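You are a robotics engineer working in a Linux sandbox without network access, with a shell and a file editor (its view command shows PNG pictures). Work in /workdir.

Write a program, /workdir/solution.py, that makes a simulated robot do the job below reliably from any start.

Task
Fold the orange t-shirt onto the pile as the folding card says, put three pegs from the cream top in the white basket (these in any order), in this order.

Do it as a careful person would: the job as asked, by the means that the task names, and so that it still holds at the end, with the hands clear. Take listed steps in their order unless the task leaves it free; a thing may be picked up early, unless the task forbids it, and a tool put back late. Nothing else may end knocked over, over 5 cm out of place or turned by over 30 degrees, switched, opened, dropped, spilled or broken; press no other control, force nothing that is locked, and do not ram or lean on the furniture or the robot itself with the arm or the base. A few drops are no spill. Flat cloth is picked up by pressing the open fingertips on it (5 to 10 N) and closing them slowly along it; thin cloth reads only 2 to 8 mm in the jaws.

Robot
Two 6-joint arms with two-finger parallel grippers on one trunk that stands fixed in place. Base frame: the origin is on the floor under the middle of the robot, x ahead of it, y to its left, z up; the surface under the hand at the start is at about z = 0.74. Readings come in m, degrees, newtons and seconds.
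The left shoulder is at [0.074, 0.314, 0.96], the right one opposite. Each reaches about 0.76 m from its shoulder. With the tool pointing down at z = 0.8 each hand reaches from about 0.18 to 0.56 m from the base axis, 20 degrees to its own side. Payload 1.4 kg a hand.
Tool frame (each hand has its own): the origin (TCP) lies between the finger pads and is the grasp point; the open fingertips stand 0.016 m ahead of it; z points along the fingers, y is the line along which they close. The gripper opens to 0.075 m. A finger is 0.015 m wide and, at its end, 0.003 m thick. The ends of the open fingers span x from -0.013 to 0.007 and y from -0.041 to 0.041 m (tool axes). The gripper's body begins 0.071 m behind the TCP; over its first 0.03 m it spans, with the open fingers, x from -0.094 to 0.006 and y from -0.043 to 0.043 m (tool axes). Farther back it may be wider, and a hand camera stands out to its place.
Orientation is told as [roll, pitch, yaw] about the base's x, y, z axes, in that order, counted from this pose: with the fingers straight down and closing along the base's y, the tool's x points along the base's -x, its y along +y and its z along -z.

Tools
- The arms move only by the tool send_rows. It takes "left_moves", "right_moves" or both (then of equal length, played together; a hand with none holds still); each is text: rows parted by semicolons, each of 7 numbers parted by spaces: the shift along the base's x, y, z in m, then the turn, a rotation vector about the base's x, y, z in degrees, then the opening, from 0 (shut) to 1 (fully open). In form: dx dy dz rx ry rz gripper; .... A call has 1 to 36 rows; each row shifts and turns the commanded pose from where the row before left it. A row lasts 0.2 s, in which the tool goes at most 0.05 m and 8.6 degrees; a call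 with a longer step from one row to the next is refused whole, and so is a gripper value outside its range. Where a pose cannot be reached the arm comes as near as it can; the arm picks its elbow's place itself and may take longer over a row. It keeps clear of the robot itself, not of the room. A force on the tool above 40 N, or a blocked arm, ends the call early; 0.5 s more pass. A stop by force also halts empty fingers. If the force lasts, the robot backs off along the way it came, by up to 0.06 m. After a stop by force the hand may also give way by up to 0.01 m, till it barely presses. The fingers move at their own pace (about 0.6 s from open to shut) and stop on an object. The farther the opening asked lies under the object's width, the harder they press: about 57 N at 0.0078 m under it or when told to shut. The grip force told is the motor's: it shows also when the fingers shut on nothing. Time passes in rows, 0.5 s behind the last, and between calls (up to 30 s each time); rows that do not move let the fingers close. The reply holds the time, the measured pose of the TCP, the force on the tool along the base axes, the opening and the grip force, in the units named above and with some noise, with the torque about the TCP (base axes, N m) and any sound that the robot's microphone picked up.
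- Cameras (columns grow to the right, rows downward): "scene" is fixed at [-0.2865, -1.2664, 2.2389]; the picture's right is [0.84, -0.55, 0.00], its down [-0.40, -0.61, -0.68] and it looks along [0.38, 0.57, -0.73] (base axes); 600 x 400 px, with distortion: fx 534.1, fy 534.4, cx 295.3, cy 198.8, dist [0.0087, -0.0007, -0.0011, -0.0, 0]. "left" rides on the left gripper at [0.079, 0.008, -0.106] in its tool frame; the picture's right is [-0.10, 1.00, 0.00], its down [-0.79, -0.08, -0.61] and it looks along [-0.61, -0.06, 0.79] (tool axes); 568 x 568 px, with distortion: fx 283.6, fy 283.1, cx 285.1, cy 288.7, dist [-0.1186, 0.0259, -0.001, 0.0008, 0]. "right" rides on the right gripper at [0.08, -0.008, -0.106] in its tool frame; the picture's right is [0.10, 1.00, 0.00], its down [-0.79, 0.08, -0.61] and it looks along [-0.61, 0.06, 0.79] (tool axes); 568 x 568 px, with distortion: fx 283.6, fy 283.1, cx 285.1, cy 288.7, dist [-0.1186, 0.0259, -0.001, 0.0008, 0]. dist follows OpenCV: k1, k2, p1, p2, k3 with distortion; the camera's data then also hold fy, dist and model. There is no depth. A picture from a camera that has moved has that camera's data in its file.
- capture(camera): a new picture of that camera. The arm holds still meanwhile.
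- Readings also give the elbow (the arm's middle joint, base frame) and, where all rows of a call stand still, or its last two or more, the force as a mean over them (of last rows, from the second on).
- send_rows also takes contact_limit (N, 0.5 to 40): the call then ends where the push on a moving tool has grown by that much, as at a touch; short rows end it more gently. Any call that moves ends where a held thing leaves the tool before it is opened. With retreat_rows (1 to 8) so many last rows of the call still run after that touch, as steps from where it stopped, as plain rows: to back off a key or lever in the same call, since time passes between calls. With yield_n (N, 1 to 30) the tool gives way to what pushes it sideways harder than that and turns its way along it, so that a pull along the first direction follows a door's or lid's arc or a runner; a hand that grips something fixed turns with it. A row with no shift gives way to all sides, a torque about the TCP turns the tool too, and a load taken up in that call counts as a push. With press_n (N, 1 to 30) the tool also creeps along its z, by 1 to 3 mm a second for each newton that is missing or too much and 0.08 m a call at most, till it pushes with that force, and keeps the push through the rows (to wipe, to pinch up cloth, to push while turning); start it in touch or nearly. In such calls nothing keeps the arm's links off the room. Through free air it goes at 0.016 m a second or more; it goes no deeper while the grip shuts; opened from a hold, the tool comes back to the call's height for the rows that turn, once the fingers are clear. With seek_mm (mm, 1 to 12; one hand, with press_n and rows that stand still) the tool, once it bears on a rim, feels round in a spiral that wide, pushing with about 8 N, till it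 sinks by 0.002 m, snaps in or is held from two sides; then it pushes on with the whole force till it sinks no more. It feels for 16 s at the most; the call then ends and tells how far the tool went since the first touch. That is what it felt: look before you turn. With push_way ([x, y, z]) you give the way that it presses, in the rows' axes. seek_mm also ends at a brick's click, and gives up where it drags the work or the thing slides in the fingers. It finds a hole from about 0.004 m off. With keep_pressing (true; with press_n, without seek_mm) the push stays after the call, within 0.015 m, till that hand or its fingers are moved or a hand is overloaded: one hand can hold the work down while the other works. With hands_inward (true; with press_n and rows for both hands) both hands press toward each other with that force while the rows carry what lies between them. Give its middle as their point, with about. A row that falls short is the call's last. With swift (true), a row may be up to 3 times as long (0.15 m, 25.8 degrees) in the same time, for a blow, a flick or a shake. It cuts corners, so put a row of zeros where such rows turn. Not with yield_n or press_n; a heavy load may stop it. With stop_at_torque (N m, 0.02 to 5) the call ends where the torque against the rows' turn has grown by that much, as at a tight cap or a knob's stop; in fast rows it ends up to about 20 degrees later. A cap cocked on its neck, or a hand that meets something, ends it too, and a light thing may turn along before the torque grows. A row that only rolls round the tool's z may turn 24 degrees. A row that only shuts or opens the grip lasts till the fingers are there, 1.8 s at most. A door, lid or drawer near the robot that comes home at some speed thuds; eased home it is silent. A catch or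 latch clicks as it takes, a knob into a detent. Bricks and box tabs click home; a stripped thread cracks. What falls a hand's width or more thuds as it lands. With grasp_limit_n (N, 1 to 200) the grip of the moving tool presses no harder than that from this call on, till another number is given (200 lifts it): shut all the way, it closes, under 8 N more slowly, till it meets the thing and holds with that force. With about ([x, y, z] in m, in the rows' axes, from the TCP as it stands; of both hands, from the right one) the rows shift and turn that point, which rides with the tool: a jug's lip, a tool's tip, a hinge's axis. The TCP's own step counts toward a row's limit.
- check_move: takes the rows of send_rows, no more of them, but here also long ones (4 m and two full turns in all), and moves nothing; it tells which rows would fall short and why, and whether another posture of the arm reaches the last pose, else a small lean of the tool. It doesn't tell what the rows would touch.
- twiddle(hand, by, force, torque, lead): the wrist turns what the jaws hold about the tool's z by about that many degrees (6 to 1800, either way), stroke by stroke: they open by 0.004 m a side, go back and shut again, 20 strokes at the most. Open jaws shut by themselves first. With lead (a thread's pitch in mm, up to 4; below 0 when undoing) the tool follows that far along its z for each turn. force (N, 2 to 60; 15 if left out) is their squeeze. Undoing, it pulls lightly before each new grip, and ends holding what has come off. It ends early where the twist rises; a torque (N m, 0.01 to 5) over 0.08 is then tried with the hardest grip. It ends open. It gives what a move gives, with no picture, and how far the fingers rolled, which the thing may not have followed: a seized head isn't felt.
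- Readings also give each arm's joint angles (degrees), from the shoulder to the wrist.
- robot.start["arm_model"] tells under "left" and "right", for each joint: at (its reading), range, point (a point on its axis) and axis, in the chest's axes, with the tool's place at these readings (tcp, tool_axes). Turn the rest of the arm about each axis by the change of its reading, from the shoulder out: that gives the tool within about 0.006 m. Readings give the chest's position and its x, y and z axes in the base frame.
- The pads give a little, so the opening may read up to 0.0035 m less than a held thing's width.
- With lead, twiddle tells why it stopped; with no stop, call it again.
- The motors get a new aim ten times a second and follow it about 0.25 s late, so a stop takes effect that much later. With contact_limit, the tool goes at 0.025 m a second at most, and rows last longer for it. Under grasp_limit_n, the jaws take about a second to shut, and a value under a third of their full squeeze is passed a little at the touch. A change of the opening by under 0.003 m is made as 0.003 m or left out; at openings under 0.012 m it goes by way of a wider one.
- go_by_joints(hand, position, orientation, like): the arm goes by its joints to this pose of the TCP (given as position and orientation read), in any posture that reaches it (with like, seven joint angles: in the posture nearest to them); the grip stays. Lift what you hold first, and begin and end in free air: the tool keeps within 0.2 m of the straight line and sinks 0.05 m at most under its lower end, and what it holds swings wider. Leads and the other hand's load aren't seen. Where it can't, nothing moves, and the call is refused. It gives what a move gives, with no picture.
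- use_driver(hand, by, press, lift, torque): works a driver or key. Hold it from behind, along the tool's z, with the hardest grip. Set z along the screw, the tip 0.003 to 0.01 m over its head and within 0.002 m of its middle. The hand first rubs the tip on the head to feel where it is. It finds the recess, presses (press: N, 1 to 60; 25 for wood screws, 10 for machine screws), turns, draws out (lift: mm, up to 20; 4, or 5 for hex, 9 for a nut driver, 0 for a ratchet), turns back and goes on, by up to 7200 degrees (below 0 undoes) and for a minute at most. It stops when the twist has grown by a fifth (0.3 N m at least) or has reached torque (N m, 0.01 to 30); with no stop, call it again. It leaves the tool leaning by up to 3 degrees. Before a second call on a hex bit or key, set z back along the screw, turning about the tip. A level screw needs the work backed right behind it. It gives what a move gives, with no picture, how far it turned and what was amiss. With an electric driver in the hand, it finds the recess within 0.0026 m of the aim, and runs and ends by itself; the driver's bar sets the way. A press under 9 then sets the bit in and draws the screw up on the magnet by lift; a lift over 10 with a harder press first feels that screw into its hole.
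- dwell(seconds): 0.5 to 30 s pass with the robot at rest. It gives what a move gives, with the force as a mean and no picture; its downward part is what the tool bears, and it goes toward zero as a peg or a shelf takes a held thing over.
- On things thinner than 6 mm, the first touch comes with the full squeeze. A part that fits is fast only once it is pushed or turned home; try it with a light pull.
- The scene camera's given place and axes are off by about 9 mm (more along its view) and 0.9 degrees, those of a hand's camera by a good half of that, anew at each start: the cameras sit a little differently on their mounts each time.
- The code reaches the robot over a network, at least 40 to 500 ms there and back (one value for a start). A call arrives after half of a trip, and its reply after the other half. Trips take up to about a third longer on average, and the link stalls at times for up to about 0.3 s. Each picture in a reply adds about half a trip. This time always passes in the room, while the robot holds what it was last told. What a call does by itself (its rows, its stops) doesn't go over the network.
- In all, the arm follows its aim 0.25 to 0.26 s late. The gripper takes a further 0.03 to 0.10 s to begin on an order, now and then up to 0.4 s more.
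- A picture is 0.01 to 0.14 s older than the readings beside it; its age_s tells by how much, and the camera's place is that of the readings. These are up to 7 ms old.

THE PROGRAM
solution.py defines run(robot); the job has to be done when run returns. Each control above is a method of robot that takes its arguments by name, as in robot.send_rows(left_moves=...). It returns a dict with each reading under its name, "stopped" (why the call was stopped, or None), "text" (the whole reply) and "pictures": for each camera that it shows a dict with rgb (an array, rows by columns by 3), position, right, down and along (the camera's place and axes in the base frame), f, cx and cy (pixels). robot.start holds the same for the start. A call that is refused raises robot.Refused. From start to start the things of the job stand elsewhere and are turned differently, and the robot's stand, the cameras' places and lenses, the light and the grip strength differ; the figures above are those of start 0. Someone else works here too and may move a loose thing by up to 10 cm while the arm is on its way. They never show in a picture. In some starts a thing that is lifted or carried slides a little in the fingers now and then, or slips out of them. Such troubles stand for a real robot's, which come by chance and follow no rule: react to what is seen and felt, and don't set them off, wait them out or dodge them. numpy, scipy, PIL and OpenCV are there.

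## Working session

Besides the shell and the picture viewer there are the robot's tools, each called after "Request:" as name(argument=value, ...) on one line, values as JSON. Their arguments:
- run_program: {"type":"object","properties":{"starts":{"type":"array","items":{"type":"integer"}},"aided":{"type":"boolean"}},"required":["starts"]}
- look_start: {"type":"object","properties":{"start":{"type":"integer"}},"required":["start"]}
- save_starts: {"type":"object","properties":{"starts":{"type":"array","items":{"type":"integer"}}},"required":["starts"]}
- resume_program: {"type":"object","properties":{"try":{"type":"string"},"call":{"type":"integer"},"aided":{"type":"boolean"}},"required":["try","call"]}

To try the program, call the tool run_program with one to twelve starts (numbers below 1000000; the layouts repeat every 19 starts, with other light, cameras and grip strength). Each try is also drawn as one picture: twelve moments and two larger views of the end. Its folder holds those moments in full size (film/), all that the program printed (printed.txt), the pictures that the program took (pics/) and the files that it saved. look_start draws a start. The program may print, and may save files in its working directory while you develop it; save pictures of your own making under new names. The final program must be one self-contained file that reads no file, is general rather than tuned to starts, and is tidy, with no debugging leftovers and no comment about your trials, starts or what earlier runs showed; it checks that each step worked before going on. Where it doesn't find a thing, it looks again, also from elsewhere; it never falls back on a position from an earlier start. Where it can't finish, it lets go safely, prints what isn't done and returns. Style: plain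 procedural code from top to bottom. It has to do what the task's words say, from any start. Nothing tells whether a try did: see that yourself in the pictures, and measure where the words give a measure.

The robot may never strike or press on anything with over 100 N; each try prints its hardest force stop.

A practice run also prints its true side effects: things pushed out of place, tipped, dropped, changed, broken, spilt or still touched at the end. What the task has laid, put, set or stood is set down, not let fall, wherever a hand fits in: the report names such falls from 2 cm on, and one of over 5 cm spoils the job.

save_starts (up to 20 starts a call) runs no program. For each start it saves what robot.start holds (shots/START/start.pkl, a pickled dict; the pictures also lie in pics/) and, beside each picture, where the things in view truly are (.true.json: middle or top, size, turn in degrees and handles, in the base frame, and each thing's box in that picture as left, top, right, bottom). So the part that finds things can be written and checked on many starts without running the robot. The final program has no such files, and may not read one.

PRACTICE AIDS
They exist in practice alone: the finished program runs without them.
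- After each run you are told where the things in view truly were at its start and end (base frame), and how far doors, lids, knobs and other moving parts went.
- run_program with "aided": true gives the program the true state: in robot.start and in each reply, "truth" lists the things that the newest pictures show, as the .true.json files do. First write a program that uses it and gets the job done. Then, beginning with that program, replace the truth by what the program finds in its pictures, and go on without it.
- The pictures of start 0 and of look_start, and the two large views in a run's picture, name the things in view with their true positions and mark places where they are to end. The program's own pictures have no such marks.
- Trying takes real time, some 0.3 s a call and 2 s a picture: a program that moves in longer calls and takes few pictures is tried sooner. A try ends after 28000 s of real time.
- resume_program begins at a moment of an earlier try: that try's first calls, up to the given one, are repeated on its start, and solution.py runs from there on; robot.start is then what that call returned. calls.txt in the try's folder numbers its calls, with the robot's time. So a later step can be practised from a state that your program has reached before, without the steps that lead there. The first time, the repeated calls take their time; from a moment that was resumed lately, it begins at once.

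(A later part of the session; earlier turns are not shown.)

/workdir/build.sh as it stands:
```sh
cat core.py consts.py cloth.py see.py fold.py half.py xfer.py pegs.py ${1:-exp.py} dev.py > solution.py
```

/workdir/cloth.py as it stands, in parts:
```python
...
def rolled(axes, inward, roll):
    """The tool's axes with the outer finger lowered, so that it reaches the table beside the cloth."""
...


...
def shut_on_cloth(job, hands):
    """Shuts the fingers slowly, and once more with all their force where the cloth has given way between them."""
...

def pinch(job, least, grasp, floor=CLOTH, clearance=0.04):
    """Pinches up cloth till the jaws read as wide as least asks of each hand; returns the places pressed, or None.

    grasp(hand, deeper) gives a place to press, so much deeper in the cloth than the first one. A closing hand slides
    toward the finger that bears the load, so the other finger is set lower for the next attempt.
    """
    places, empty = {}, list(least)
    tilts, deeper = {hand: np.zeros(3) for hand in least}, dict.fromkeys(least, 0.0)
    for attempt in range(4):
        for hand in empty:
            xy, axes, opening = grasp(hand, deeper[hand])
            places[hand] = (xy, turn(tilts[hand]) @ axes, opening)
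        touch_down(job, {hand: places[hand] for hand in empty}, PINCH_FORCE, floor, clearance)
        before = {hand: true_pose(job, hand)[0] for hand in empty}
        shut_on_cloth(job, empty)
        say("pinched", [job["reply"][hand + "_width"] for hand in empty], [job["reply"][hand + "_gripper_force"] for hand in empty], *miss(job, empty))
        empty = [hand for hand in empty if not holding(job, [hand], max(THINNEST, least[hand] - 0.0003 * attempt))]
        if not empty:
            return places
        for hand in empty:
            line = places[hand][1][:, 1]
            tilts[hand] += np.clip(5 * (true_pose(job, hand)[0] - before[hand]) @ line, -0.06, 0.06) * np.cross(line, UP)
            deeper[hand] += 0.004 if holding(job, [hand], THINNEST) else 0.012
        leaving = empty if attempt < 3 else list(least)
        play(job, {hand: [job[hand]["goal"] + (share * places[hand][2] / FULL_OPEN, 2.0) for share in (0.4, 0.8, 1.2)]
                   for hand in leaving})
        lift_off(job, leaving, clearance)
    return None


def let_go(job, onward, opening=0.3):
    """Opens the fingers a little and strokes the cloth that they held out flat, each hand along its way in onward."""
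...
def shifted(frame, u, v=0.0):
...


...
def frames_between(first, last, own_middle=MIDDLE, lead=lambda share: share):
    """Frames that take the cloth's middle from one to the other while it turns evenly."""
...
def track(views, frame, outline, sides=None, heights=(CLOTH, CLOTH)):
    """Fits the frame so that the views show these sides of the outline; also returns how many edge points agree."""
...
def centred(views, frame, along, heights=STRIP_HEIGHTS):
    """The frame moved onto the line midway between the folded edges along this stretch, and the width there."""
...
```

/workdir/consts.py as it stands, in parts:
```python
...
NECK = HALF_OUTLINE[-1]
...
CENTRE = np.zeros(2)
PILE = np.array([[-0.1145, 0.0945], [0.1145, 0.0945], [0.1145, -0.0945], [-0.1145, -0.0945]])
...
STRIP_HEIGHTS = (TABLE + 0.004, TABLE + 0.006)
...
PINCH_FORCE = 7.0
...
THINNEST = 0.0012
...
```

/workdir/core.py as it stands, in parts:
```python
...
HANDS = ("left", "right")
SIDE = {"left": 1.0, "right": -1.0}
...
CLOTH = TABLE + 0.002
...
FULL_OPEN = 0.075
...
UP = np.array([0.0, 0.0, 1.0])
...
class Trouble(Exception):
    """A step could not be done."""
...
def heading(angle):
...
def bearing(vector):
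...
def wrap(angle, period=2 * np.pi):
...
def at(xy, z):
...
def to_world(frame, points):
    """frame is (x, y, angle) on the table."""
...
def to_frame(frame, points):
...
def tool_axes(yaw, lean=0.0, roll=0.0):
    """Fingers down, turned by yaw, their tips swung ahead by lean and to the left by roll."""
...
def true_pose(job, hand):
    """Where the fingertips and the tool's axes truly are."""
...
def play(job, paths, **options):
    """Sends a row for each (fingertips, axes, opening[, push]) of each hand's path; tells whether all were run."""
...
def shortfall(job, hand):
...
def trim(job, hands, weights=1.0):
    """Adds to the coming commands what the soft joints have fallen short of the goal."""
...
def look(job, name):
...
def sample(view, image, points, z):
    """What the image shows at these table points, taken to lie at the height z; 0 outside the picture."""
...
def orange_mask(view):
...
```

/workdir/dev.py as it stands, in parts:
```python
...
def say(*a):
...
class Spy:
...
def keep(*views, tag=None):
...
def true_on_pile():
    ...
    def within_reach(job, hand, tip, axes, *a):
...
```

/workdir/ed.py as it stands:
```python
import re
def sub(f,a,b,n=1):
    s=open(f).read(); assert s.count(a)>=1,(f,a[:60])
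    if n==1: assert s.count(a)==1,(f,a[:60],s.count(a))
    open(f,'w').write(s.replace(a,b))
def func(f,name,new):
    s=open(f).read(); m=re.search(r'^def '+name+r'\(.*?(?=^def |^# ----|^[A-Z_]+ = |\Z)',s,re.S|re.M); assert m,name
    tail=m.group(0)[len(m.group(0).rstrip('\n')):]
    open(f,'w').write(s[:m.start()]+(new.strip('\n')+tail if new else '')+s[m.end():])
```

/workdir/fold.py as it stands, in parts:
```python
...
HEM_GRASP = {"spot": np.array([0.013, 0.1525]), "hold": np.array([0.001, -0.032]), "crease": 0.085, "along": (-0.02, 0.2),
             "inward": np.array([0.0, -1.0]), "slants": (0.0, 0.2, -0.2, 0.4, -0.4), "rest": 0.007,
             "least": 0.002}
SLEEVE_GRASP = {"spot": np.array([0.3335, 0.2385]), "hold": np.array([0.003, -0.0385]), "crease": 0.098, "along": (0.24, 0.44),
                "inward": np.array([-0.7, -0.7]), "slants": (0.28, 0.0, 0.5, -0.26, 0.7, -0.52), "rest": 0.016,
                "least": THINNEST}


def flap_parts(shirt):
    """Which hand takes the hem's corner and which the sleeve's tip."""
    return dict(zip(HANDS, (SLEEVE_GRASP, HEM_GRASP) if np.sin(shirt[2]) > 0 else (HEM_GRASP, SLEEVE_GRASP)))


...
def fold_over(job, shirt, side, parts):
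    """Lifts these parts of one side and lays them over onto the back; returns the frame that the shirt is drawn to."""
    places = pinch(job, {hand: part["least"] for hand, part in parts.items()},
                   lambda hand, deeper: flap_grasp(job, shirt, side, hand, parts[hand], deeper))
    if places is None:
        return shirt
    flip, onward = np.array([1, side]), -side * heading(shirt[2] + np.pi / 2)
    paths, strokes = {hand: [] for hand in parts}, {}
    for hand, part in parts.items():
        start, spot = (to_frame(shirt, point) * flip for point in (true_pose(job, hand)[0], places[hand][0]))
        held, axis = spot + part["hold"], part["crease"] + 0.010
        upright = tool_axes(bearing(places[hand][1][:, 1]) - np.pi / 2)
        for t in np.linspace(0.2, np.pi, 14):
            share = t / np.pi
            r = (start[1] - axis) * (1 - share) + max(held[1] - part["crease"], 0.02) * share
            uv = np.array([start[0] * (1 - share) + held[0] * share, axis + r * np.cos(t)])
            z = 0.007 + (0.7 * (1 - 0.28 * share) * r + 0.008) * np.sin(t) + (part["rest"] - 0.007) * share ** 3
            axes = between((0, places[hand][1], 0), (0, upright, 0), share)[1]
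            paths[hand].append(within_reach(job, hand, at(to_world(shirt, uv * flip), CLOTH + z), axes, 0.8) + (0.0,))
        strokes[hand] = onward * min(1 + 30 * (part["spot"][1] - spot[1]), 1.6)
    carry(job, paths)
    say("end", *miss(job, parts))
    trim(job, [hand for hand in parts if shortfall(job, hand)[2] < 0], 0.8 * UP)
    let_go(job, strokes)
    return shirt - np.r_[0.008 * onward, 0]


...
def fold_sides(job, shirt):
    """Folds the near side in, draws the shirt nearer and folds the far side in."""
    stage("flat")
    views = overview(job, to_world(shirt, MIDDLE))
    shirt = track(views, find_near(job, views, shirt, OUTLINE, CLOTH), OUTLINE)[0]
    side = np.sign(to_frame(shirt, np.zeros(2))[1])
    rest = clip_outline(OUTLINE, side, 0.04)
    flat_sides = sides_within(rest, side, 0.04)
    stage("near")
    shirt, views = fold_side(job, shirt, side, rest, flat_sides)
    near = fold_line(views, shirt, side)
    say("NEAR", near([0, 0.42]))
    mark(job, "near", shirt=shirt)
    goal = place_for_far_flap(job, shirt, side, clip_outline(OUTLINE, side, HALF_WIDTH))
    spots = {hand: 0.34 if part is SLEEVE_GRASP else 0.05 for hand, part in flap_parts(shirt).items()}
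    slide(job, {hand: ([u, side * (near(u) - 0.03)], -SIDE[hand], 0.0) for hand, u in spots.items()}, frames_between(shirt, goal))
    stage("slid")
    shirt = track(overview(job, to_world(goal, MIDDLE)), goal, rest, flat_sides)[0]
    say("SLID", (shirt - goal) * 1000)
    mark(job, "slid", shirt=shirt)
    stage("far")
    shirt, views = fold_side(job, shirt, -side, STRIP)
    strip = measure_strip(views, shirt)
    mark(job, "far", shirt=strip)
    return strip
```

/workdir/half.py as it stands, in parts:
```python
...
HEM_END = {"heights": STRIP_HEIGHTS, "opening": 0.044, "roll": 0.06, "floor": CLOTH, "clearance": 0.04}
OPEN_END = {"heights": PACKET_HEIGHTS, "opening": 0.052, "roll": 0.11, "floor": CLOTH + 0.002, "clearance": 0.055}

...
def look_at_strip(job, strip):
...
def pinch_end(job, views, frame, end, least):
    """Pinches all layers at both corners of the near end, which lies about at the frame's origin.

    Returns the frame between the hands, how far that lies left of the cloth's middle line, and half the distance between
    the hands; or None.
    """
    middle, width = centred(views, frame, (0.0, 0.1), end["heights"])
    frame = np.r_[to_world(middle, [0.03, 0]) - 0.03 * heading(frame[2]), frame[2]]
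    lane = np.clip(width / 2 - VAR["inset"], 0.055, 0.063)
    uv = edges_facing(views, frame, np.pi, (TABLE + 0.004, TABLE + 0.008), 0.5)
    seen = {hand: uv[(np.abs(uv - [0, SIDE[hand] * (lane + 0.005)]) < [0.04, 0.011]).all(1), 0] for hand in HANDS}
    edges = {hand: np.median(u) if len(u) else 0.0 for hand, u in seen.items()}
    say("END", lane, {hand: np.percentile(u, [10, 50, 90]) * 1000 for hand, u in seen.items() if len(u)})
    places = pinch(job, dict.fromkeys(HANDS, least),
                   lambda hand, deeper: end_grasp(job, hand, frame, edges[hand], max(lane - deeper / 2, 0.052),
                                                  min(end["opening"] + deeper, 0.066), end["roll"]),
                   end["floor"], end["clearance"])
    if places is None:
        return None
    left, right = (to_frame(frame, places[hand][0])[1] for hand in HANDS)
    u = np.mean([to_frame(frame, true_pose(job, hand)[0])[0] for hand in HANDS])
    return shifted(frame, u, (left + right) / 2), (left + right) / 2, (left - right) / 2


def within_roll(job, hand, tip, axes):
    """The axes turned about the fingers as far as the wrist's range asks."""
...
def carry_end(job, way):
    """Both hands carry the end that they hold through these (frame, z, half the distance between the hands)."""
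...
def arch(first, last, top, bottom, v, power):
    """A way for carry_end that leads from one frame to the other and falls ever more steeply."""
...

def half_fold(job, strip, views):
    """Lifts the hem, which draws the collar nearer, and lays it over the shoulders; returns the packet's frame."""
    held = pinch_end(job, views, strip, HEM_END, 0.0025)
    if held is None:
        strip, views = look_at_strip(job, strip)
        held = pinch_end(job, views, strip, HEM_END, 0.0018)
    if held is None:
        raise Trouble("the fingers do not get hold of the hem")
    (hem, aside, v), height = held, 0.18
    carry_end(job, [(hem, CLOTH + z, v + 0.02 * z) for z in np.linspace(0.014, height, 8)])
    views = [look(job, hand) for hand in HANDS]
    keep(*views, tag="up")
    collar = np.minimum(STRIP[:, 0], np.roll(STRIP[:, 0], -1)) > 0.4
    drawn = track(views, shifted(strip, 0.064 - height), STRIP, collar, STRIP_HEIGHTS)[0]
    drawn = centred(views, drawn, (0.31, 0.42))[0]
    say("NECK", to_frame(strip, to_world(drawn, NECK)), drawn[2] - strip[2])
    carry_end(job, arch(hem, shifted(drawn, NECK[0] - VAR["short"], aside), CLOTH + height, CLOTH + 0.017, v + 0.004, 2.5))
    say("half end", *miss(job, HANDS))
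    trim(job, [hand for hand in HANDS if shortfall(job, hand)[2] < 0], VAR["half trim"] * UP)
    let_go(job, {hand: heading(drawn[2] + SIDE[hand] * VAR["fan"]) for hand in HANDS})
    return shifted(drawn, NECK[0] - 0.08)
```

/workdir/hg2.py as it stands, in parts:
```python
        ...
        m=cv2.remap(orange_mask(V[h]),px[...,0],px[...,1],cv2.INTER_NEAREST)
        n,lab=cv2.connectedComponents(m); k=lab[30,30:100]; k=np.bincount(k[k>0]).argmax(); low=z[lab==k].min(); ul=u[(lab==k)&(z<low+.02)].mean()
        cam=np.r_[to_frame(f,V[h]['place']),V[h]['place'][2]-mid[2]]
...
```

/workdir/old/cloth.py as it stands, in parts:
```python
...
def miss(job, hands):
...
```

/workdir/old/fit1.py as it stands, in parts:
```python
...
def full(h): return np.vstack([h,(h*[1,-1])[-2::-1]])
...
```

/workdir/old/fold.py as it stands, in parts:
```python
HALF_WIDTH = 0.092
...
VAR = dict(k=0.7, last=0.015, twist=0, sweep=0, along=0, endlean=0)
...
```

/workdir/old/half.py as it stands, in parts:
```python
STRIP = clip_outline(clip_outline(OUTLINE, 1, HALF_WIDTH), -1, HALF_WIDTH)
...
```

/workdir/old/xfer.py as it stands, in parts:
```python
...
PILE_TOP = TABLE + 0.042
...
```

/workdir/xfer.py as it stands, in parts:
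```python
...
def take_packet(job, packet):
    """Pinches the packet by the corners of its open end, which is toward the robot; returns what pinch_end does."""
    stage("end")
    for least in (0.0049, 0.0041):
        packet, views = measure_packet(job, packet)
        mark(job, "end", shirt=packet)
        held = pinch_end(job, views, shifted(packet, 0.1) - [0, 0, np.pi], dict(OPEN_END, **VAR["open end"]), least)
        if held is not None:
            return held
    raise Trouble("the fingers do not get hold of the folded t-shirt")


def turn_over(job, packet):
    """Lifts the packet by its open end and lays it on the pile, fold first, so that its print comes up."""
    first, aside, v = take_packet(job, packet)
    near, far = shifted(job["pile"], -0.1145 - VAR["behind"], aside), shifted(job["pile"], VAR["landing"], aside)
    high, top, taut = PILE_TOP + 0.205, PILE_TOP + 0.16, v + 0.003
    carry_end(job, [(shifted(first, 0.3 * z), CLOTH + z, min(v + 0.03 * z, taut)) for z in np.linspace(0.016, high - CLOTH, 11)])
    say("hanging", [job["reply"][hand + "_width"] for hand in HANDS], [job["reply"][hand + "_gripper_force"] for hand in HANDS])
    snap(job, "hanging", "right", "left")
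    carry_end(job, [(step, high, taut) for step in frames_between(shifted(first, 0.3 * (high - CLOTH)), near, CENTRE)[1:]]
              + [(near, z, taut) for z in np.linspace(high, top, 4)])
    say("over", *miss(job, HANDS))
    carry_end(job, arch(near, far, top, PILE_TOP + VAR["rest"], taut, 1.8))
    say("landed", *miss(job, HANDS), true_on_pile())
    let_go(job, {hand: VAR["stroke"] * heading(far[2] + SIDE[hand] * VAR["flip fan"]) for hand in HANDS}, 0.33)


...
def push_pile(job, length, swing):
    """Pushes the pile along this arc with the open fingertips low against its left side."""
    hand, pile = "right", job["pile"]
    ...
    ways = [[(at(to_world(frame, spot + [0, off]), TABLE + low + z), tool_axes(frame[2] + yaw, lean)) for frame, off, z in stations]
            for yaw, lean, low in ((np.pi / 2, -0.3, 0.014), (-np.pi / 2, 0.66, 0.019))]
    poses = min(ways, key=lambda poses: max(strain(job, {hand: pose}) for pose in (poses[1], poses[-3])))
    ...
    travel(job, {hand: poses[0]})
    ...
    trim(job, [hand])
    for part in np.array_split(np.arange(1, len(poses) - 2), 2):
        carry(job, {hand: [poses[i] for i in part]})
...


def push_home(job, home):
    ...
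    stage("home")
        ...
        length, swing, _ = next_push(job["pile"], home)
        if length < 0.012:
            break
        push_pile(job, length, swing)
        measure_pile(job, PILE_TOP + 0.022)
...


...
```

```bash
cd /workdir && sed -i "s/k=lab\[30,30:100\]/k=lab[:30,30:100]/" hg2.py && python3 hg2.py runs/025_* runs/026_* ; python3 hg.py runs/025_start{39,55,66} runs/026_*
```

```text
025 39 [-158, 39, [-3.0, 188.0, 65.0], -154, 14, [7.0, -200.0, 71.0]] dz -2 [0.0042, 0.0062] [ ([11.0, 2.0], -48, -140, 'top', 37)
025 55 [-152, 22, [-3.0, 194.0, 69.0], -182, 7, [13.0, -196.0, 70.0]] dz 3 [0.0068, 0.0066] [ ([-1.0, -8.0], 61, 23, 'top', 34)
025 59 [-86, -13, [1.0, 189.0, 71.0], -158, -30, [-1.0, -193.0, 70.0]] dz -2 [0.0037, 0.0062] [ ([-20.0, -12.0], 88, 86, 'top', 71)
025 66 [-174, 30, [-4.0, 195.0, 78.0], -140, 20, [11.0, -200.0, 70.0]] dz 0 [0.0045, 0.0045] [ ([-4.0, 2.0], -178, -83, 'top', 55)
026 25 [-164, 14, [-8.0, 180.0, 74.0], -144, 22, [11.0, -181.0, 65.0]] dz 1 [0.005, 0.0058] [5 ([-3.0, -6.0], -58, -50, 'top', 37)
026 30 [-146, 16, [-3.0, 184.0, 72.0], -186, 18, [10.0, -183.0, 71.0]] dz -2 [0.0061, 0.0059] [ ([-6.0, -3.0], 19, 3, 'top', 39)
026 46 [-156, 21, [-3.0, 183.0, 69.0], -152, 14, [8.0, -182.0, 67.0]] dz 1 [0.0062, 0.005] [2 ([-6.0, -1.0], -5, 6, 'top', 41)
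026 53 [-130, -15, [3.0, 190.0, 66.0], -136, -27, [2.0, -183.0, 65.0]] dz 0 [0.0046, 0.0066] [ ([-14.0, -17.0], 162, 161, 'top', 65)
026 70 [-136, 19, [7.0, 177.0, 66.0], -110, 15, [-6.0, -182.0, 72.0]] dz -2 [0.0058, 0.0054] [ ([3.0, -1.0], -94, -157, 'top', 40)
026 71 [-190, 21, [13.0, 177.0, 70.0], -130, 13, [2.0, -188.0, 73.0]] dz -2 [0.0051, 0.0074] [ ([19.0, 0.0], -130, -125, 'top', 39)
```

View /workdir/v/a.png

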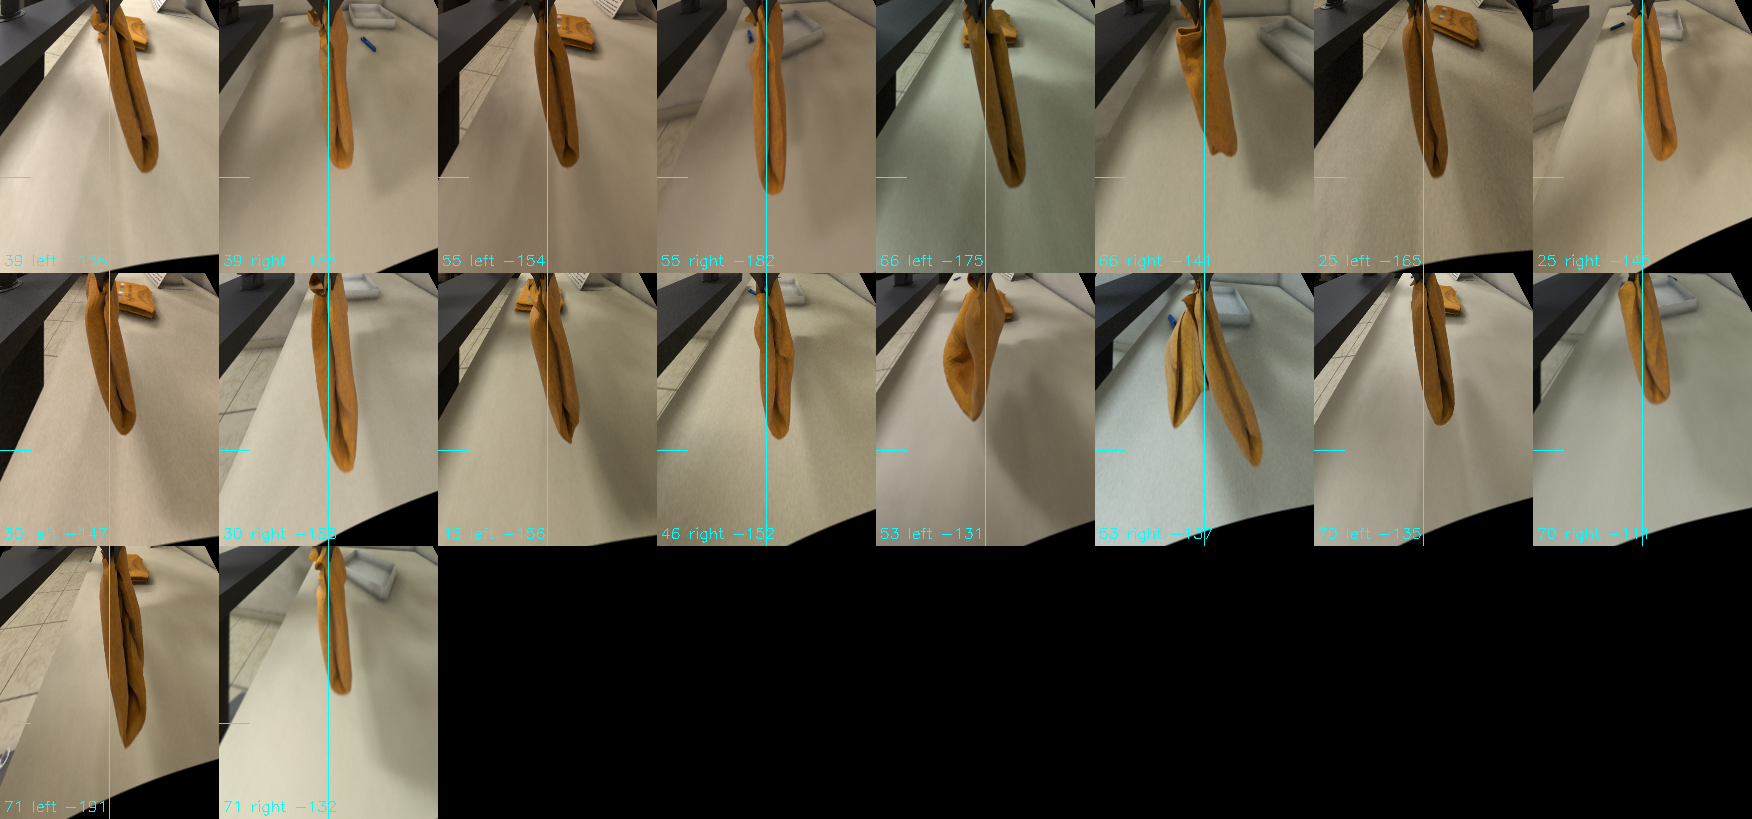

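```bash
cd /workdir && python3 lat.py runs/025_start{39,55,59,66} runs/026_* 2>&1 | cut -c1-230; python3 sh2.py runs/025_start{39,55,66} runs/026_* | cut -c1-200; cat sh2.py
```

```text
025 39 true [420.   1.] [323.  -3.] [330.  -3.] collar [413.  -3.  -6.] [312.  -1.   9.] shoulders [427.   0. -10.] [312.  -1. -16.] hem v 2 hands [21.  1.] [282.   2.]
025 55 true [422.   8.] [319.   4.] [334.   7.] collar [412.   7.   4.] [309.   5.   5.] shoulders [427.  -0.  -9.] [309.  -0.   1.] hem v 1 hands [13.  1.] [279.  -1.]
025 59 true [400.  37.] [319.   8.] [324.   5.] collar [397.  34. 117.] [311.  12.  22.] shoulders [408.  50. 296.] [309.  19. 107.] hem v 3 hands [15.  2.] [281.   2.]
025 66 true [411. -11.] [320. -20.] [330. -19.] collar [412.  -4.  15.] [312. -15. -16.] shoulders [427.   4.   0.] [312. -10.  11.] hem v 5 hands [16.  2.] [282.   1.]
026 25 true [421.  -8.] [328. -13.] [338. -19.] collar [414.  -2. -31.] [317.  -8.  27.] shoulders [427.  -0.   4.] [317. -11. -11.] hem v 0 hands [21. -2.] [285. -11.]
026 30 true [424.  -6.] [329.   1.] [341.   0.] collar [415. -10. -16.] [323.  -2. -65.] shoulders [426.  -3. -23.] [324.   9. -26.] hem v -1 hands [20.  1.] [291.  10.]
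026 46 true [419.  -4.] [322.  -2.] [325.  -2.] collar [413.  -1. -12.] [303.  -8.  21.] shoulders [427.  -2. -16.] [303.  -7. -28.] hem v 0 hands [17. -1.] [272.  -6.]
026 53 true [418. -13.] [317.  -6.] [337.  -0.] collar [420.  -0.   3.] [296.  -5.  25.] shoulders [427.   0.  -4.] [296.  -4.   7.] hem v 3 hands [24.  4.] [269.  -3.]
026 70 true [424.  14.] [321.  23.] [326.  24.] collar [414.  11.   1.] [309.  25. -15.] shoulders [426.  -6. -62.] [307.  11.  80.] hem v -0 hands [18.  0.] [276.  10.]
026 71 true [409.   7.] [329.   7.] [345.  12.] collar [400.  11.  60.] [315.  16.  16.] shoulders [425.  13.  94.] [313.  25. 105.] hem v 12 hands [19. 14.] [280.  19.]
025 39 half: neck [93. -2.] hem-neck u[-2.  5.] v18 len 205 | end: neck [100.  -4.] hem-neck u[-2.  2.] v18 len 205 | patted: neck [108.   3.] hem-neck u[8. 5.] v-21 len 208 [31, 64][34][48]
025 55 half: neck [91.  4.] hem-neck u[4. 4.] v-9 len 193 | end: neck [96.  5.] hem-neck u[10.  1.] v-8 len 203 | patted: neck [ 95. -16.] hem-neck u[22. 16.] v17 len 211 [42, 68][42][7]
025 66 half: neck [ 96. -18.] hem-neck u[ -5. -20.] v50 len 200 | end: neck [102. -19.] hem-neck u[ -4. -21.] v49 len 199 | patted: neck [83. -1.] hem-neck u[13.  4.] v-32 len 185 [34, 28][42, 25][34,
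026 25 half: neck [94. -7.] hem-neck u[ 4. -3.] v-3 len 204 | end: neck [98. -0.] hem-neck u[ 5. -5.] v-4 len 206 | patted: neck [ 79. -16.] hem-neck u[34. 16.] v9 len 232 [43, 61][43][54]
026 30 half: neck [88. -3.] hem-neck u[ 8. 10.] v18 len 204 | end: neck [93. -4.] hem-neck u[ 8. 10.] v18 len 209 | patted: neck [80. -6.] hem-neck u[35. 40.] v-5 len 217 [64, 61]
026 46 half: neck [98.  1.] hem-neck u[-12.  -6.] v-6 len 199 | end: neck [103.   4.] hem-neck u[-12.  -6.] v-7 len 200 | patted: neck [ 85. -17.] hem-neck u[13.  6.] v14 len 215 [42, 55][64]
026 53 half: neck [90. -2.] hem-neck u[ 9. 12.] v-4 len 194 | end: neck [93.  7.] hem-neck u[10. 11.] v-2 len 212 | patted: neck [  7. -89.] hem-neck u[105. 105.] v82 len 218 [56, 7]
026 70 half: neck [93. 30.] hem-neck u[-13.  -0.] v-3 len 223 | end: neck [101.  12.] hem-neck u[-12.   0.] v-3 len 222 | patted: neck [ 92. -23.] hem-neck u[18. 19.] v2 len 224 [61, 54]
026 71 half: neck [93. -5.] hem-neck u[7. 3.] v14 len 201 | end: neck [96. -6.] hem-neck u[8. 2.] v15 len 201 | patted: neck [113.  -4.] hem-neck u[29. 17.] v-17 len 223 [48, 76][46][53]
# sh2.py runs: neck minus hem along the packet, before and after the flip
import pickle,sys,numpy as np
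from core import *
np.set_printoptions(precision=0,suppress=True,linewidth=200)
for run in sys.argv[1:]:
    L=pickle.load(open(run+'/log.pkl','rb')); out=[]
    for tag in ('half','end','done','patted'):
        try: n,job,e=pickle.load(open(f'{run}/mark_{tag}.pkl','rb'))
        except FileNotFoundError: continue
        S=[t for _,_,c in L[:n+1] for t in c.get('truth',[]) if t['name']=='orange t-shirt' and 'neck' in t][-1]
        f=e.get('shirt',e.get('pile')); F=lambda p:1000*to_frame(f,to_world(job['first'],to_frame(job['true0'],np.array(p))))
        H=F(S['own_corners'][:2]); N=F(S['neck']); C=F(S['corners'])
        out.append(f"{tag}: neck {N} hem-neck u{H[:,0]-N[0]} v{H[:,1].mean()-N[1]:.0f} len {np.ptp(C[:,0]):.0f}")
    w=[l.split(']')[0][8:]+']' for l in open(run+'/say.txt').read().split('MARK end')[-1].split('\n') if l.startswith('pinched')]
    print(run[5:8],run.split('start')[-1],' | '.join(out[:2]+out[3:] or out),''.join(w).replace('0.00',''))
```

```bash
cd /workdir && for r in runs/024_* runs/025_* runs/026_*; do echo $r hem: $(awk '/^MARK turned/,/^NECK/' $r/say.txt | grep -E '^pinched' | sed -E 's/\].*/]/; s/pinched //; s/0\.00//g' | tr '\n' ' ') near: $(awk '/^MARK survey/,/^MARK near/' $r/say.txt | grep -E '^pinched' | sed -E 's/\].*/]/; s/pinched //; s/0\.00//g' | tr '\n' ' ') far: $(awk '/^MARK slid/,/^MARK far/' $r/say.txt | grep -E '^pinched' | sed -E 's/\].*/]/; s/pinched //; s/0\.00//g' | tr '\n' ' ') $(awk '/^MARK slid/,/^MARK far/' $r/say.txt | grep -E '^WIDTH' | tail -1 | cut -c1-22); done; grep -hE '^(push|pushed|HOME)' runs/026_start{25,71}/say.txt | sed -E 's/ rot \[[^]]*\]//g' | cut -c1-150
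```

```text
runs/024_start19 hem: [56, 41] near: [3, 33] far: [26, 33] WIDTH [0.1721 0.1807]
runs/024_start22 hem: [43, 42] near: [29, 22] far: [27, 2] WIDTH [0.1718 0.1943]
runs/024_start26 hem: [32, 51] near: [26, 22] far: [22, 29] WIDTH [0.1794 0.1865]
runs/024_start29 hem: [64, 4] near: [24, 28] far: [2, 32] WIDTH [0.1745 0.1987]
runs/024_start31 hem: [64, 7] near: [23, 35] far: [23, 32] WIDTH [0.171 0.1839]
runs/024_start35 hem: [33, 43] near: [3, 23] far: [33, 2] WIDTH [0.1561 0.1756]
runs/025_start39 hem: [34, 36] near: [2, 22] far: [2, 34] WIDTH [0.1634 0.1972]
runs/025_start52 hem: [4, 0.0] [0.0] [0.0] [0.0] [0.0] near: [22, 22] far: [0.0, 25] [2] WIDTH [0.1788 0.1893]
runs/025_start55 hem: [62, 48] near: [24, 26] far: [18, 31] WIDTH [0.1829 0.1899]
runs/025_start59 hem: [37, 46] near: [21, 23] far: [0.0, 39] [18] WIDTH [0.1657 0.1718]
runs/025_start66 hem: [25, 39] near: [28, 28] far: [17, 17] [2] WIDTH [0.1605 0.1856]
runs/025_start81 hem: [27, 39] near: [23, 2] far: [27, 2] WIDTH [0.1685 0.1864]
runs/026_start25 hem: [5, 43] near: [29, 25] far: [32, 22] WIDTH [0.1551 0.1964]
runs/026_start30 hem: [6, 42] near: [23, 22] far: [18, 34] WIDTH [0.1819 0.1876]
runs/026_start46 hem: [43, 46] near: [29, 22] far: [34, 18] WIDTH [0.1781 0.1881]
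runs/026_start53 hem: [0.0, 0.0] [62, 58] near: [3, 24] far: [34, 16] WIDTH [0.1734 0.1858]
runs/026_start70 hem: [58, 4] near: [29, 32] far: [18, 29] WIDTH [0.1529 0.1686]
runs/026_start71 hem: [51, 41] near: [23, 23] far: [12, 28] [18] WIDTH [0.1668 0.2013]
push [ 0.1222 -0.2692] [[0.16, 0.1], [inf, 0.12]]
pushed r [5.3 6.6 2.9]
pushed r [ 6.4  6.6 -0.6]
push [ 0.1298 -0.0599] [[0.1, 0.0], [inf, 0.0]]
pushed r [5.  4.5 1. ]
pushed r [7.7 5.6 3.1]
HOME [ -3.3651   5.4531 161.9562] true [ -1.9284  15.0094 104.7198] ([-3.0, -6.0], -74, -67, 'top', 28)
push [0.1204 0.111 ] [[0.0, 0.0], [inf, 0.0]]
pushed r [-5.1  5.6 -6.3]
pushed r [-5.8  5.7 -2.9]
push [0.1272 0.0028] [[0.0, 0.0], [0.0, 0.0]]
pushed r [ 1.9  1.  -6.4]
pushed r [4.8 1.3 1.5]
push [ 0.1306 -0.025 ] [[0.0, 8.0], [0.0, 0.0]]
pushed r [6.1 3.2 6.1]
pushed r [ 5.1 -2.4  8.3]
push [ 0.0379 -0.0835] [[1.92, 6.0], [0.0, 0.0]]
pushed r [ 9.8 -4.3  8.6]
pushed r [13.1 -3.  10. ]
push [ 0.019  -0.0418] [[0.86, 6.0], [0.0, 0.0]]
pushed r [ 1.1 -6.5  6.3]
pushed r [ 4. -0.  8.]
HOME [ 0.743   6.912  12.9969] true [   7.3844  -25.8934 -157.0796] ([21.0, -8.0], -97, -104, 'top', 34)
```

```bash
cd /workdir && cat > p1.py <<'EOF'
from ed import *
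# --- stepwise closing
sub('cloth.py','def pinch(job, least, grasp, floor=CLOTH, clearance=0.04):','''def draw_together(job, openings, inward, roll):
    """Closes the fingers part of the way, rolling the hands on so that the outer fingers stay down beside the cloth."""
    count = int((min(openings.values()) - 0.017) / 0.0034)
    play(job, {hand: [(job[hand]["goal"][0], rolled(job[hand]["goal"][1], inward, roll * min(opening / gap - 1, 1.0)),
                       gap / FULL_OPEN, PINCH_FORCE) for gap in np.linspace(opening, 0.017, count + 1)[1:]]
               for hand, opening in openings.items()})
    say("together", *miss(job, openings))


def pinch(job, least, grasp, floor=CLOTH, clearance=0.04, rolling=None):''')
sub('cloth.py','''    toward the finger that bears the load, so the other finger is set lower for the next attempt.
''','''    toward the finger that bears the load, so the other finger is set lower for the next attempt. rolling is the way
    into the cloth and the roll for draw_together.
''')
sub('cloth.py','''        shut_on_cloth(job, empty)
''','''        if rolling:
            draw_together(job, {hand: places[hand][2] for hand in empty}, *rolling)
        shut_on_cloth(job, empty)
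''')
sub('half.py','"opening": 0.052, "roll": 0.11,','"opening": 0.052, "roll": 0.15,')
sub('half.py','''    Returns the frame between the hands, how far that lies left of the cloth's middle line, and half the distance between
    the hands; or None.''','''    Returns the frame between the hands, how far that lies left of the cloth's middle line, half the distance between
    the hands, and how much more cloth they hold than a first attempt would; or None.''')
sub('half.py','''                   end["floor"], end["clearance"])''','''                   end["floor"], end["clearance"], (heading(frame[2]), end["roll"]) if end.get("step", True) else None)''')
sub('half.py','''    return shifted(frame, u, (left + right) / 2), (left + right) / 2, (left - right) / 2''',
'''    more = {hand: places[hand][2] - end["opening"] for hand in HANDS}
    return shifted(frame, u, (left + right) / 2), (left + right) / 2, (left - right) / 2, more''')
func('half.py','half_fold','''
def find_collar(views, strip):
    """The strip's frame as its collar and shoulders show it."""
    return track(views, strip, STRIP, np.minimum(STRIP[:, 0], np.roll(STRIP[:, 0], -1)) > 0.4, STRIP_HEIGHTS)[0]


def half_fold(job, strip, views):
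    """Lifts the hem, which draws the collar nearer, and lays it over the shoulders; returns the packet's frame."""
    held = pinch_end(job, views, strip, dict(HEM_END, **VAR["hem end"]), 0.0025)
    if held is None:
        strip, views = look_at_strip(job, strip)
        held = pinch_end(job, views, strip, HEM_END, 0.0018)
    if held is None:
        raise Trouble("the fingers do not get hold of the hem")
    (hem, aside, v, more), height = held, 0.18
    before = to_frame(strip, to_world(find_collar(views, strip), NECK))
    shoulders = to_frame(strip, to_world(centred(views, strip, (0.27, 0.41))[0], [0.34, 0]))
    carry_end(job, [(hem, CLOTH + z, v + 0.02 * z) for z in np.linspace(0.014, height, 8)])
    views = [look(job, hand) for hand in HANDS]
    keep(*views, tag="up")
    after = to_frame(strip, to_world(find_collar(views, shifted(strip, 0.064 - height)), NECK))
    neck = shifted(strip, after[0], shoulders[1] + 0.6 * (after[1] - before[1]))
    say("NECK", before, after, shoulders, aside, more)
    carry_end(job, arch(hem, shifted(neck, -VAR["short"] - 0.3 * sum(more.values()), aside), CLOTH + height, CLOTH + 0.017, v + 0.004, 2.5))
    say("half end", *miss(job, HANDS))
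    trim(job, [hand for hand in HANDS if shortfall(job, hand)[2] < 0], VAR["half trim"] * UP)
    let_go(job, {hand: (VAR["half stroke"] + 22 * more[hand]) * heading(neck[2] + SIDE[hand] * VAR["fan"]) for hand in HANDS})
    return shifted(neck, -0.08)
''')
# --- flip
sub('xfer.py','for least in (0.0049, 0.0041):','for least in (0.0054, 0.0041):')
func('xfer.py','turn_over','''
def hanging_skew(job):
    """How askew the hanging packet would come to lie: the edge that swings toward a camera seems to hang lower."""
    left, right = (true_pose(job, hand)[0] for hand in HANDS)
    frame, lengths = np.r_[(left + right)[:2] / 2, bearing(left - right) - np.pi / 2], []
    u, below = np.meshgrid(np.arange(-0.06, 0.08, 0.002), np.arange(0.05, 0.26, 0.002))
    for hand in HANDS:
        view = look(job, hand)
        keep(view, tag="hanging")
        points = to_world(frame, np.dstack([u, np.full(u.shape, SIDE[hand] * HALF_WIDTH)]))
        lengths.append(below[sample(view, orange_mask(view), points, (left[2] + right[2]) / 2 - below).any(1).argmin(), 0])
    say("lengths", lengths)
    return np.clip(-0.04 - 1.4 * (lengths[0] - lengths[1]), -0.13, 0.06) if min(lengths) > 0.09 else -0.04


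def turn_over(job, packet):
    """Lifts the packet by its open end and lays it on the pile, fold first, so that its print comes up."""
    first, aside, v, more = take_packet(job, packet)
    high, top, taut = PILE_TOP + 0.205, PILE_TOP + VAR["top"], v + 0.003
    carry_end(job, [(shifted(first, 0.3 * z), CLOTH + z, min(v + 0.03 * z, taut)) for z in np.linspace(0.016, high - CLOTH, 11)])
    say("hanging", [job["reply"][hand + "_width"] for hand in HANDS], [job["reply"][hand + "_gripper_force"] for hand in HANDS], more)
    pile = job["pile"] - [0, 0, hanging_skew(job)]
    near, far = shifted(pile, -PILE[1, 0] - VAR["behind"], aside), shifted(pile, VAR["landing"] - 0.3 * sum(more.values()), aside)
    carry_end(job, [(step, high, taut) for step in frames_between(shifted(first, 0.3 * (high - CLOTH)), near, CENTRE)[1:]]
              + [(near, z, taut) for z in np.linspace(high, top, 4)])
    say("over", *miss(job, HANDS))
    carry_end(job, arch(near, far, top, PILE_TOP + VAR["rest"], taut, 1.8))
    say("landed", *miss(job, HANDS), true_on_pile())
    let_go(job, {hand: (VAR["stroke"] + 18 * more[hand]) * heading(far[2] + SIDE[hand] * VAR["flip fan"]) for hand in HANDS}, 0.33)
''')
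# --- push home
sub('xfer.py','((np.pi / 2, -0.3, 0.014), (-np.pi / 2, 0.66, 0.019))','((np.pi / 2, -0.3, 0.016), (-np.pi / 2, 0.66, 0.013))')
sub('xfer.py','''    for part in np.array_split(np.arange(1, len(poses) - 2), 2):''','''    for part in [[1, 2]] + np.array_split(np.arange(3, len(poses) - 2), 2):''')
sub('xfer.py','''        if length < 0.012:
            break
        push_pile(job, length, swing)''','''        if length < 0.02:
            break
        push_pile(job, length + 0.005, swing)''')
# --- side folds
sub('fold.py','''        held, axis = spot + part["hold"], part["crease"] + 0.010
        upright = tool_axes(bearing(places[hand][1][:, 1]) - np.pi / 2)
''','''        yaw = bearing(places[hand][1][:, 1]) - np.pi / 2
        slant = -side * wrap(yaw - shirt[2], np.pi) - part["slants"][0]
        crease = part["crease"] + (part["near"] if side == near_side(shirt) else 0.0) + part["slanted"] * max(slant, 0.0)
        held, axis, upright = spot + part["hold"], crease + 0.010, tool_axes(yaw + side * part["mirror"] * slant)
''')
sub('fold.py','max(held[1] - part["crease"], 0.02)','max(held[1] - crease, 0.02)')
sub('fold.py','''            paths[hand].append(within_reach(job, hand, at(to_world(shirt, uv * flip), CLOTH + z), axes, 0.8) + (0.0,))''',
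'''            tip = at(to_world(shirt, uv * flip), CLOTH + z)
            paths[hand].append(within_reach(job, hand, tip, within_roll(job, hand, tip, axes), 0.8) + (0.0,))''')
sub('fold.py','''"rest": 0.007,
             "least": 0.002}''','''"rest": 0.007,
             "least": 0.002, "near": 0.006, "slanted": 0.0, "mirror": 2.0}''')
sub('fold.py','''                "least": THINNEST}''','''                "least": THINNEST, "near": 0.0, "slanted": 0.035, "mirror": 0.0}''')
sub('fold.py','''def flap_parts(shirt):''','''def near_side(shirt):
    return np.sign(to_frame(shirt, np.zeros(2))[1])


def flap_parts(shirt):''')
sub('fold.py','''    side = np.sign(to_frame(shirt, np.zeros(2))[1])
    rest =''','''    side = near_side(shirt)
    rest =''')
s=open('exp.py').read()
a=s.index('BASE ='); b=s.index('def run')
s=s[:a]+'''BASE = {"short": 0.037, "fan": 0.25, "inset": 0.031, "half trim": 0.6, "half stroke": 1.0, "open end": {}, "hem end": {}, "behind": 0.028,
        "landing": 0.063, "rest": 0.016, "top": 0.152, "stroke": 1.1, "flip fan": 0.1, "cloth": True, "pegs": False}
VARIANTS = {}


'''+s[b:]
open('exp.py','w').write(s)
EOF
python3 p1.py && sh build.sh && (G='grasp|lengths|NECK' python3 mock.py 14 13 4 > /tmp/m1.txt 2>&1 & G='grasp|lengths|NECK' python3 mock.py 2 18 15 > /tmp/m2.txt 2>&1; wait; cat /tmp/m1.txt /tmp/m2.txt | cut -c1-260)
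```

```text
grasp left 0.0 0.28 lean 2 yaw -93
grasp right 0.0 0.0 lean 0 yaw -77
grasp left 0.0 0.28 lean 28 yaw -53
grasp right 0.0 0.4 lean 34 yaw -46
NECK [ 0.4266 -0.    ] [ 0.3106 -0.    ] [ 0.34 -0.  ] 0.0 {'left': 0.0, 'right': 0.0}
lengths [np.float64(0.11400000000000006), np.float64(0.05)]
grasp left 0.0 0.7 lean 25 yaw 58
grasp right 0.0 0.0 lean 0 yaw -82
grasp left 0.0 0.28 lean 25 yaw -74
grasp right 0.0 0.0 lean 0 yaw 90
NECK [ 0.4266 -0.    ] [0.3106 0.    ] [ 0.34 -0.  ] 0.0 {'left': 0.0, 'right': 0.0}
lengths [np.float64(0.15400000000000008), np.float64(0.05)]
grasp left 0.0 0.28 lean 0 yaw 63
grasp right 0.0 0.0 lean 0 yaw 79
grasp left 0.0 0.28 lean 14 yaw -74
grasp right 0.0 0.0 lean 0 yaw -270
NECK [ 0.4266 -0.    ] [0.3106 0.    ] [0.34 0.  ] 3.469446951953614e-18 {'left': 0.0, 'right': 0.0}
lengths [np.float64(0.05), np.float64(0.05)]
start 14 t 232.6 cpu 21 {'far.white ba': 3, 'turned.arms': -26, 'end.arms': -26} SHORT {}
start 13 t 231.4 cpu 17 {'turned.arms': -26, 'end.arms': -26} SHORT {}
start 4 t 212.4 cpu 14 {'turned.arms': -26, 'end.arms': -26} SHORT {}
grasp left 0.0 0.7 lean 30 yaw 49
grasp right 0.0 0.0 lean 0 yaw -91
grasp left 0.0 0.28 lean 25 yaw -60
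grasp right 0.0 0.0 lean 5 yaw -76
NECK [0.4266 0.    ] [0.3106 0.    ] [0.34 0.  ] 0.0 {'left': 0.0, 'right': 0.0}
lengths [np.float64(0.07600000000000003), np.float64(0.05)]
grasp left 0.0 0.0 lean 0 yaw -94
grasp right 0.0 0.5 lean 9 yaw -65
grasp left 0.0 0.0 lean 0 yaw -90
grasp right 0.0 0.28 lean 0 yaw 74
NECK [0.4266 0.    ] [0.3106 0.    ] [0.34 0.  ] 0.0 {'left': 0.0, 'right': 0.0}
lengths [np.float64(0.13000000000000006), np.float64(0.05)]
grasp left 0.0 0.0 lean 0 yaw -88
grasp right 0.0 0.28 lean 0 yaw -72
grasp left 0.0 0.0 lean 9 yaw -90
grasp right 0.0 0.28 lean 0 yaw 74
NECK [ 0.4266 -0.    ] [0.3106 0.    ] [ 0.34 -0.  ] 0.0 {'left': 0.0, 'right': 0.0}
lengths [np.float64(0.13200000000000006), np.float64(0.05)]
start 2 t 230.6 cpu 20 {'turned.arms': -29, 'end.arms': -26} SHORT {('near', 'fold_over', 'left'): 6, ('turned', 'carry_end', 'left'): 12}
start 18 t 246.8 cpu 14 {'turned.arms': -26, 'end.arms': -26} SHORT {}
start 15 t 230.5 cpu 20 {'turned.arms': -53, 'end.arms': -26} SHORT {('turned', 'carry_end', 'left'): 8}
```

```bash
cd /workdir && cat > t1.py <<'EOF'
import pickle,sys,numpy as np
import solution as s
s.say=print; s.keep=lambda *a,**k:None
for run in sys.argv[1:]:
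    S=pickle.load(open(run+'/shots.pkl','rb')); V={v['name']:v for t,v in S if t=='hanging'}
    job=pickle.load(open(f'{run}/mark_end.pkl','rb'))[1]
    def q7(q):
        o=np.zeros(7); o[s.JOINTS]=np.degrees(q); return o
    job['reply']={h+'_joint angles':q7(V[h]['q']) for h in s.HANDS}; s.look=lambda j,h:V[h]
    print(run,s.hanging_skew(job))
EOF
python3 t1.py runs/026_start{25,30,70,71} | cut -c1-120; for f in core consts cloth see fold half xfer pegs exp dev; do cp $f.py old/${f}_029.py; done
```

```text
lengths [np.float64(0.1660000000000001), np.float64(0.14600000000000007)]
runs/026_start25 -0.06800000000000002
lengths [np.float64(0.14800000000000008), np.float64(0.1900000000000001)]
runs/026_start30 0.018800000000000046
lengths [np.float64(0.13800000000000007), np.float64(0.11200000000000006)]
runs/026_start70 -0.07640000000000001
lengths [np.float64(0.19200000000000012), np.float64(0.13400000000000006)]
runs/026_start71 -0.12120000000000006
```

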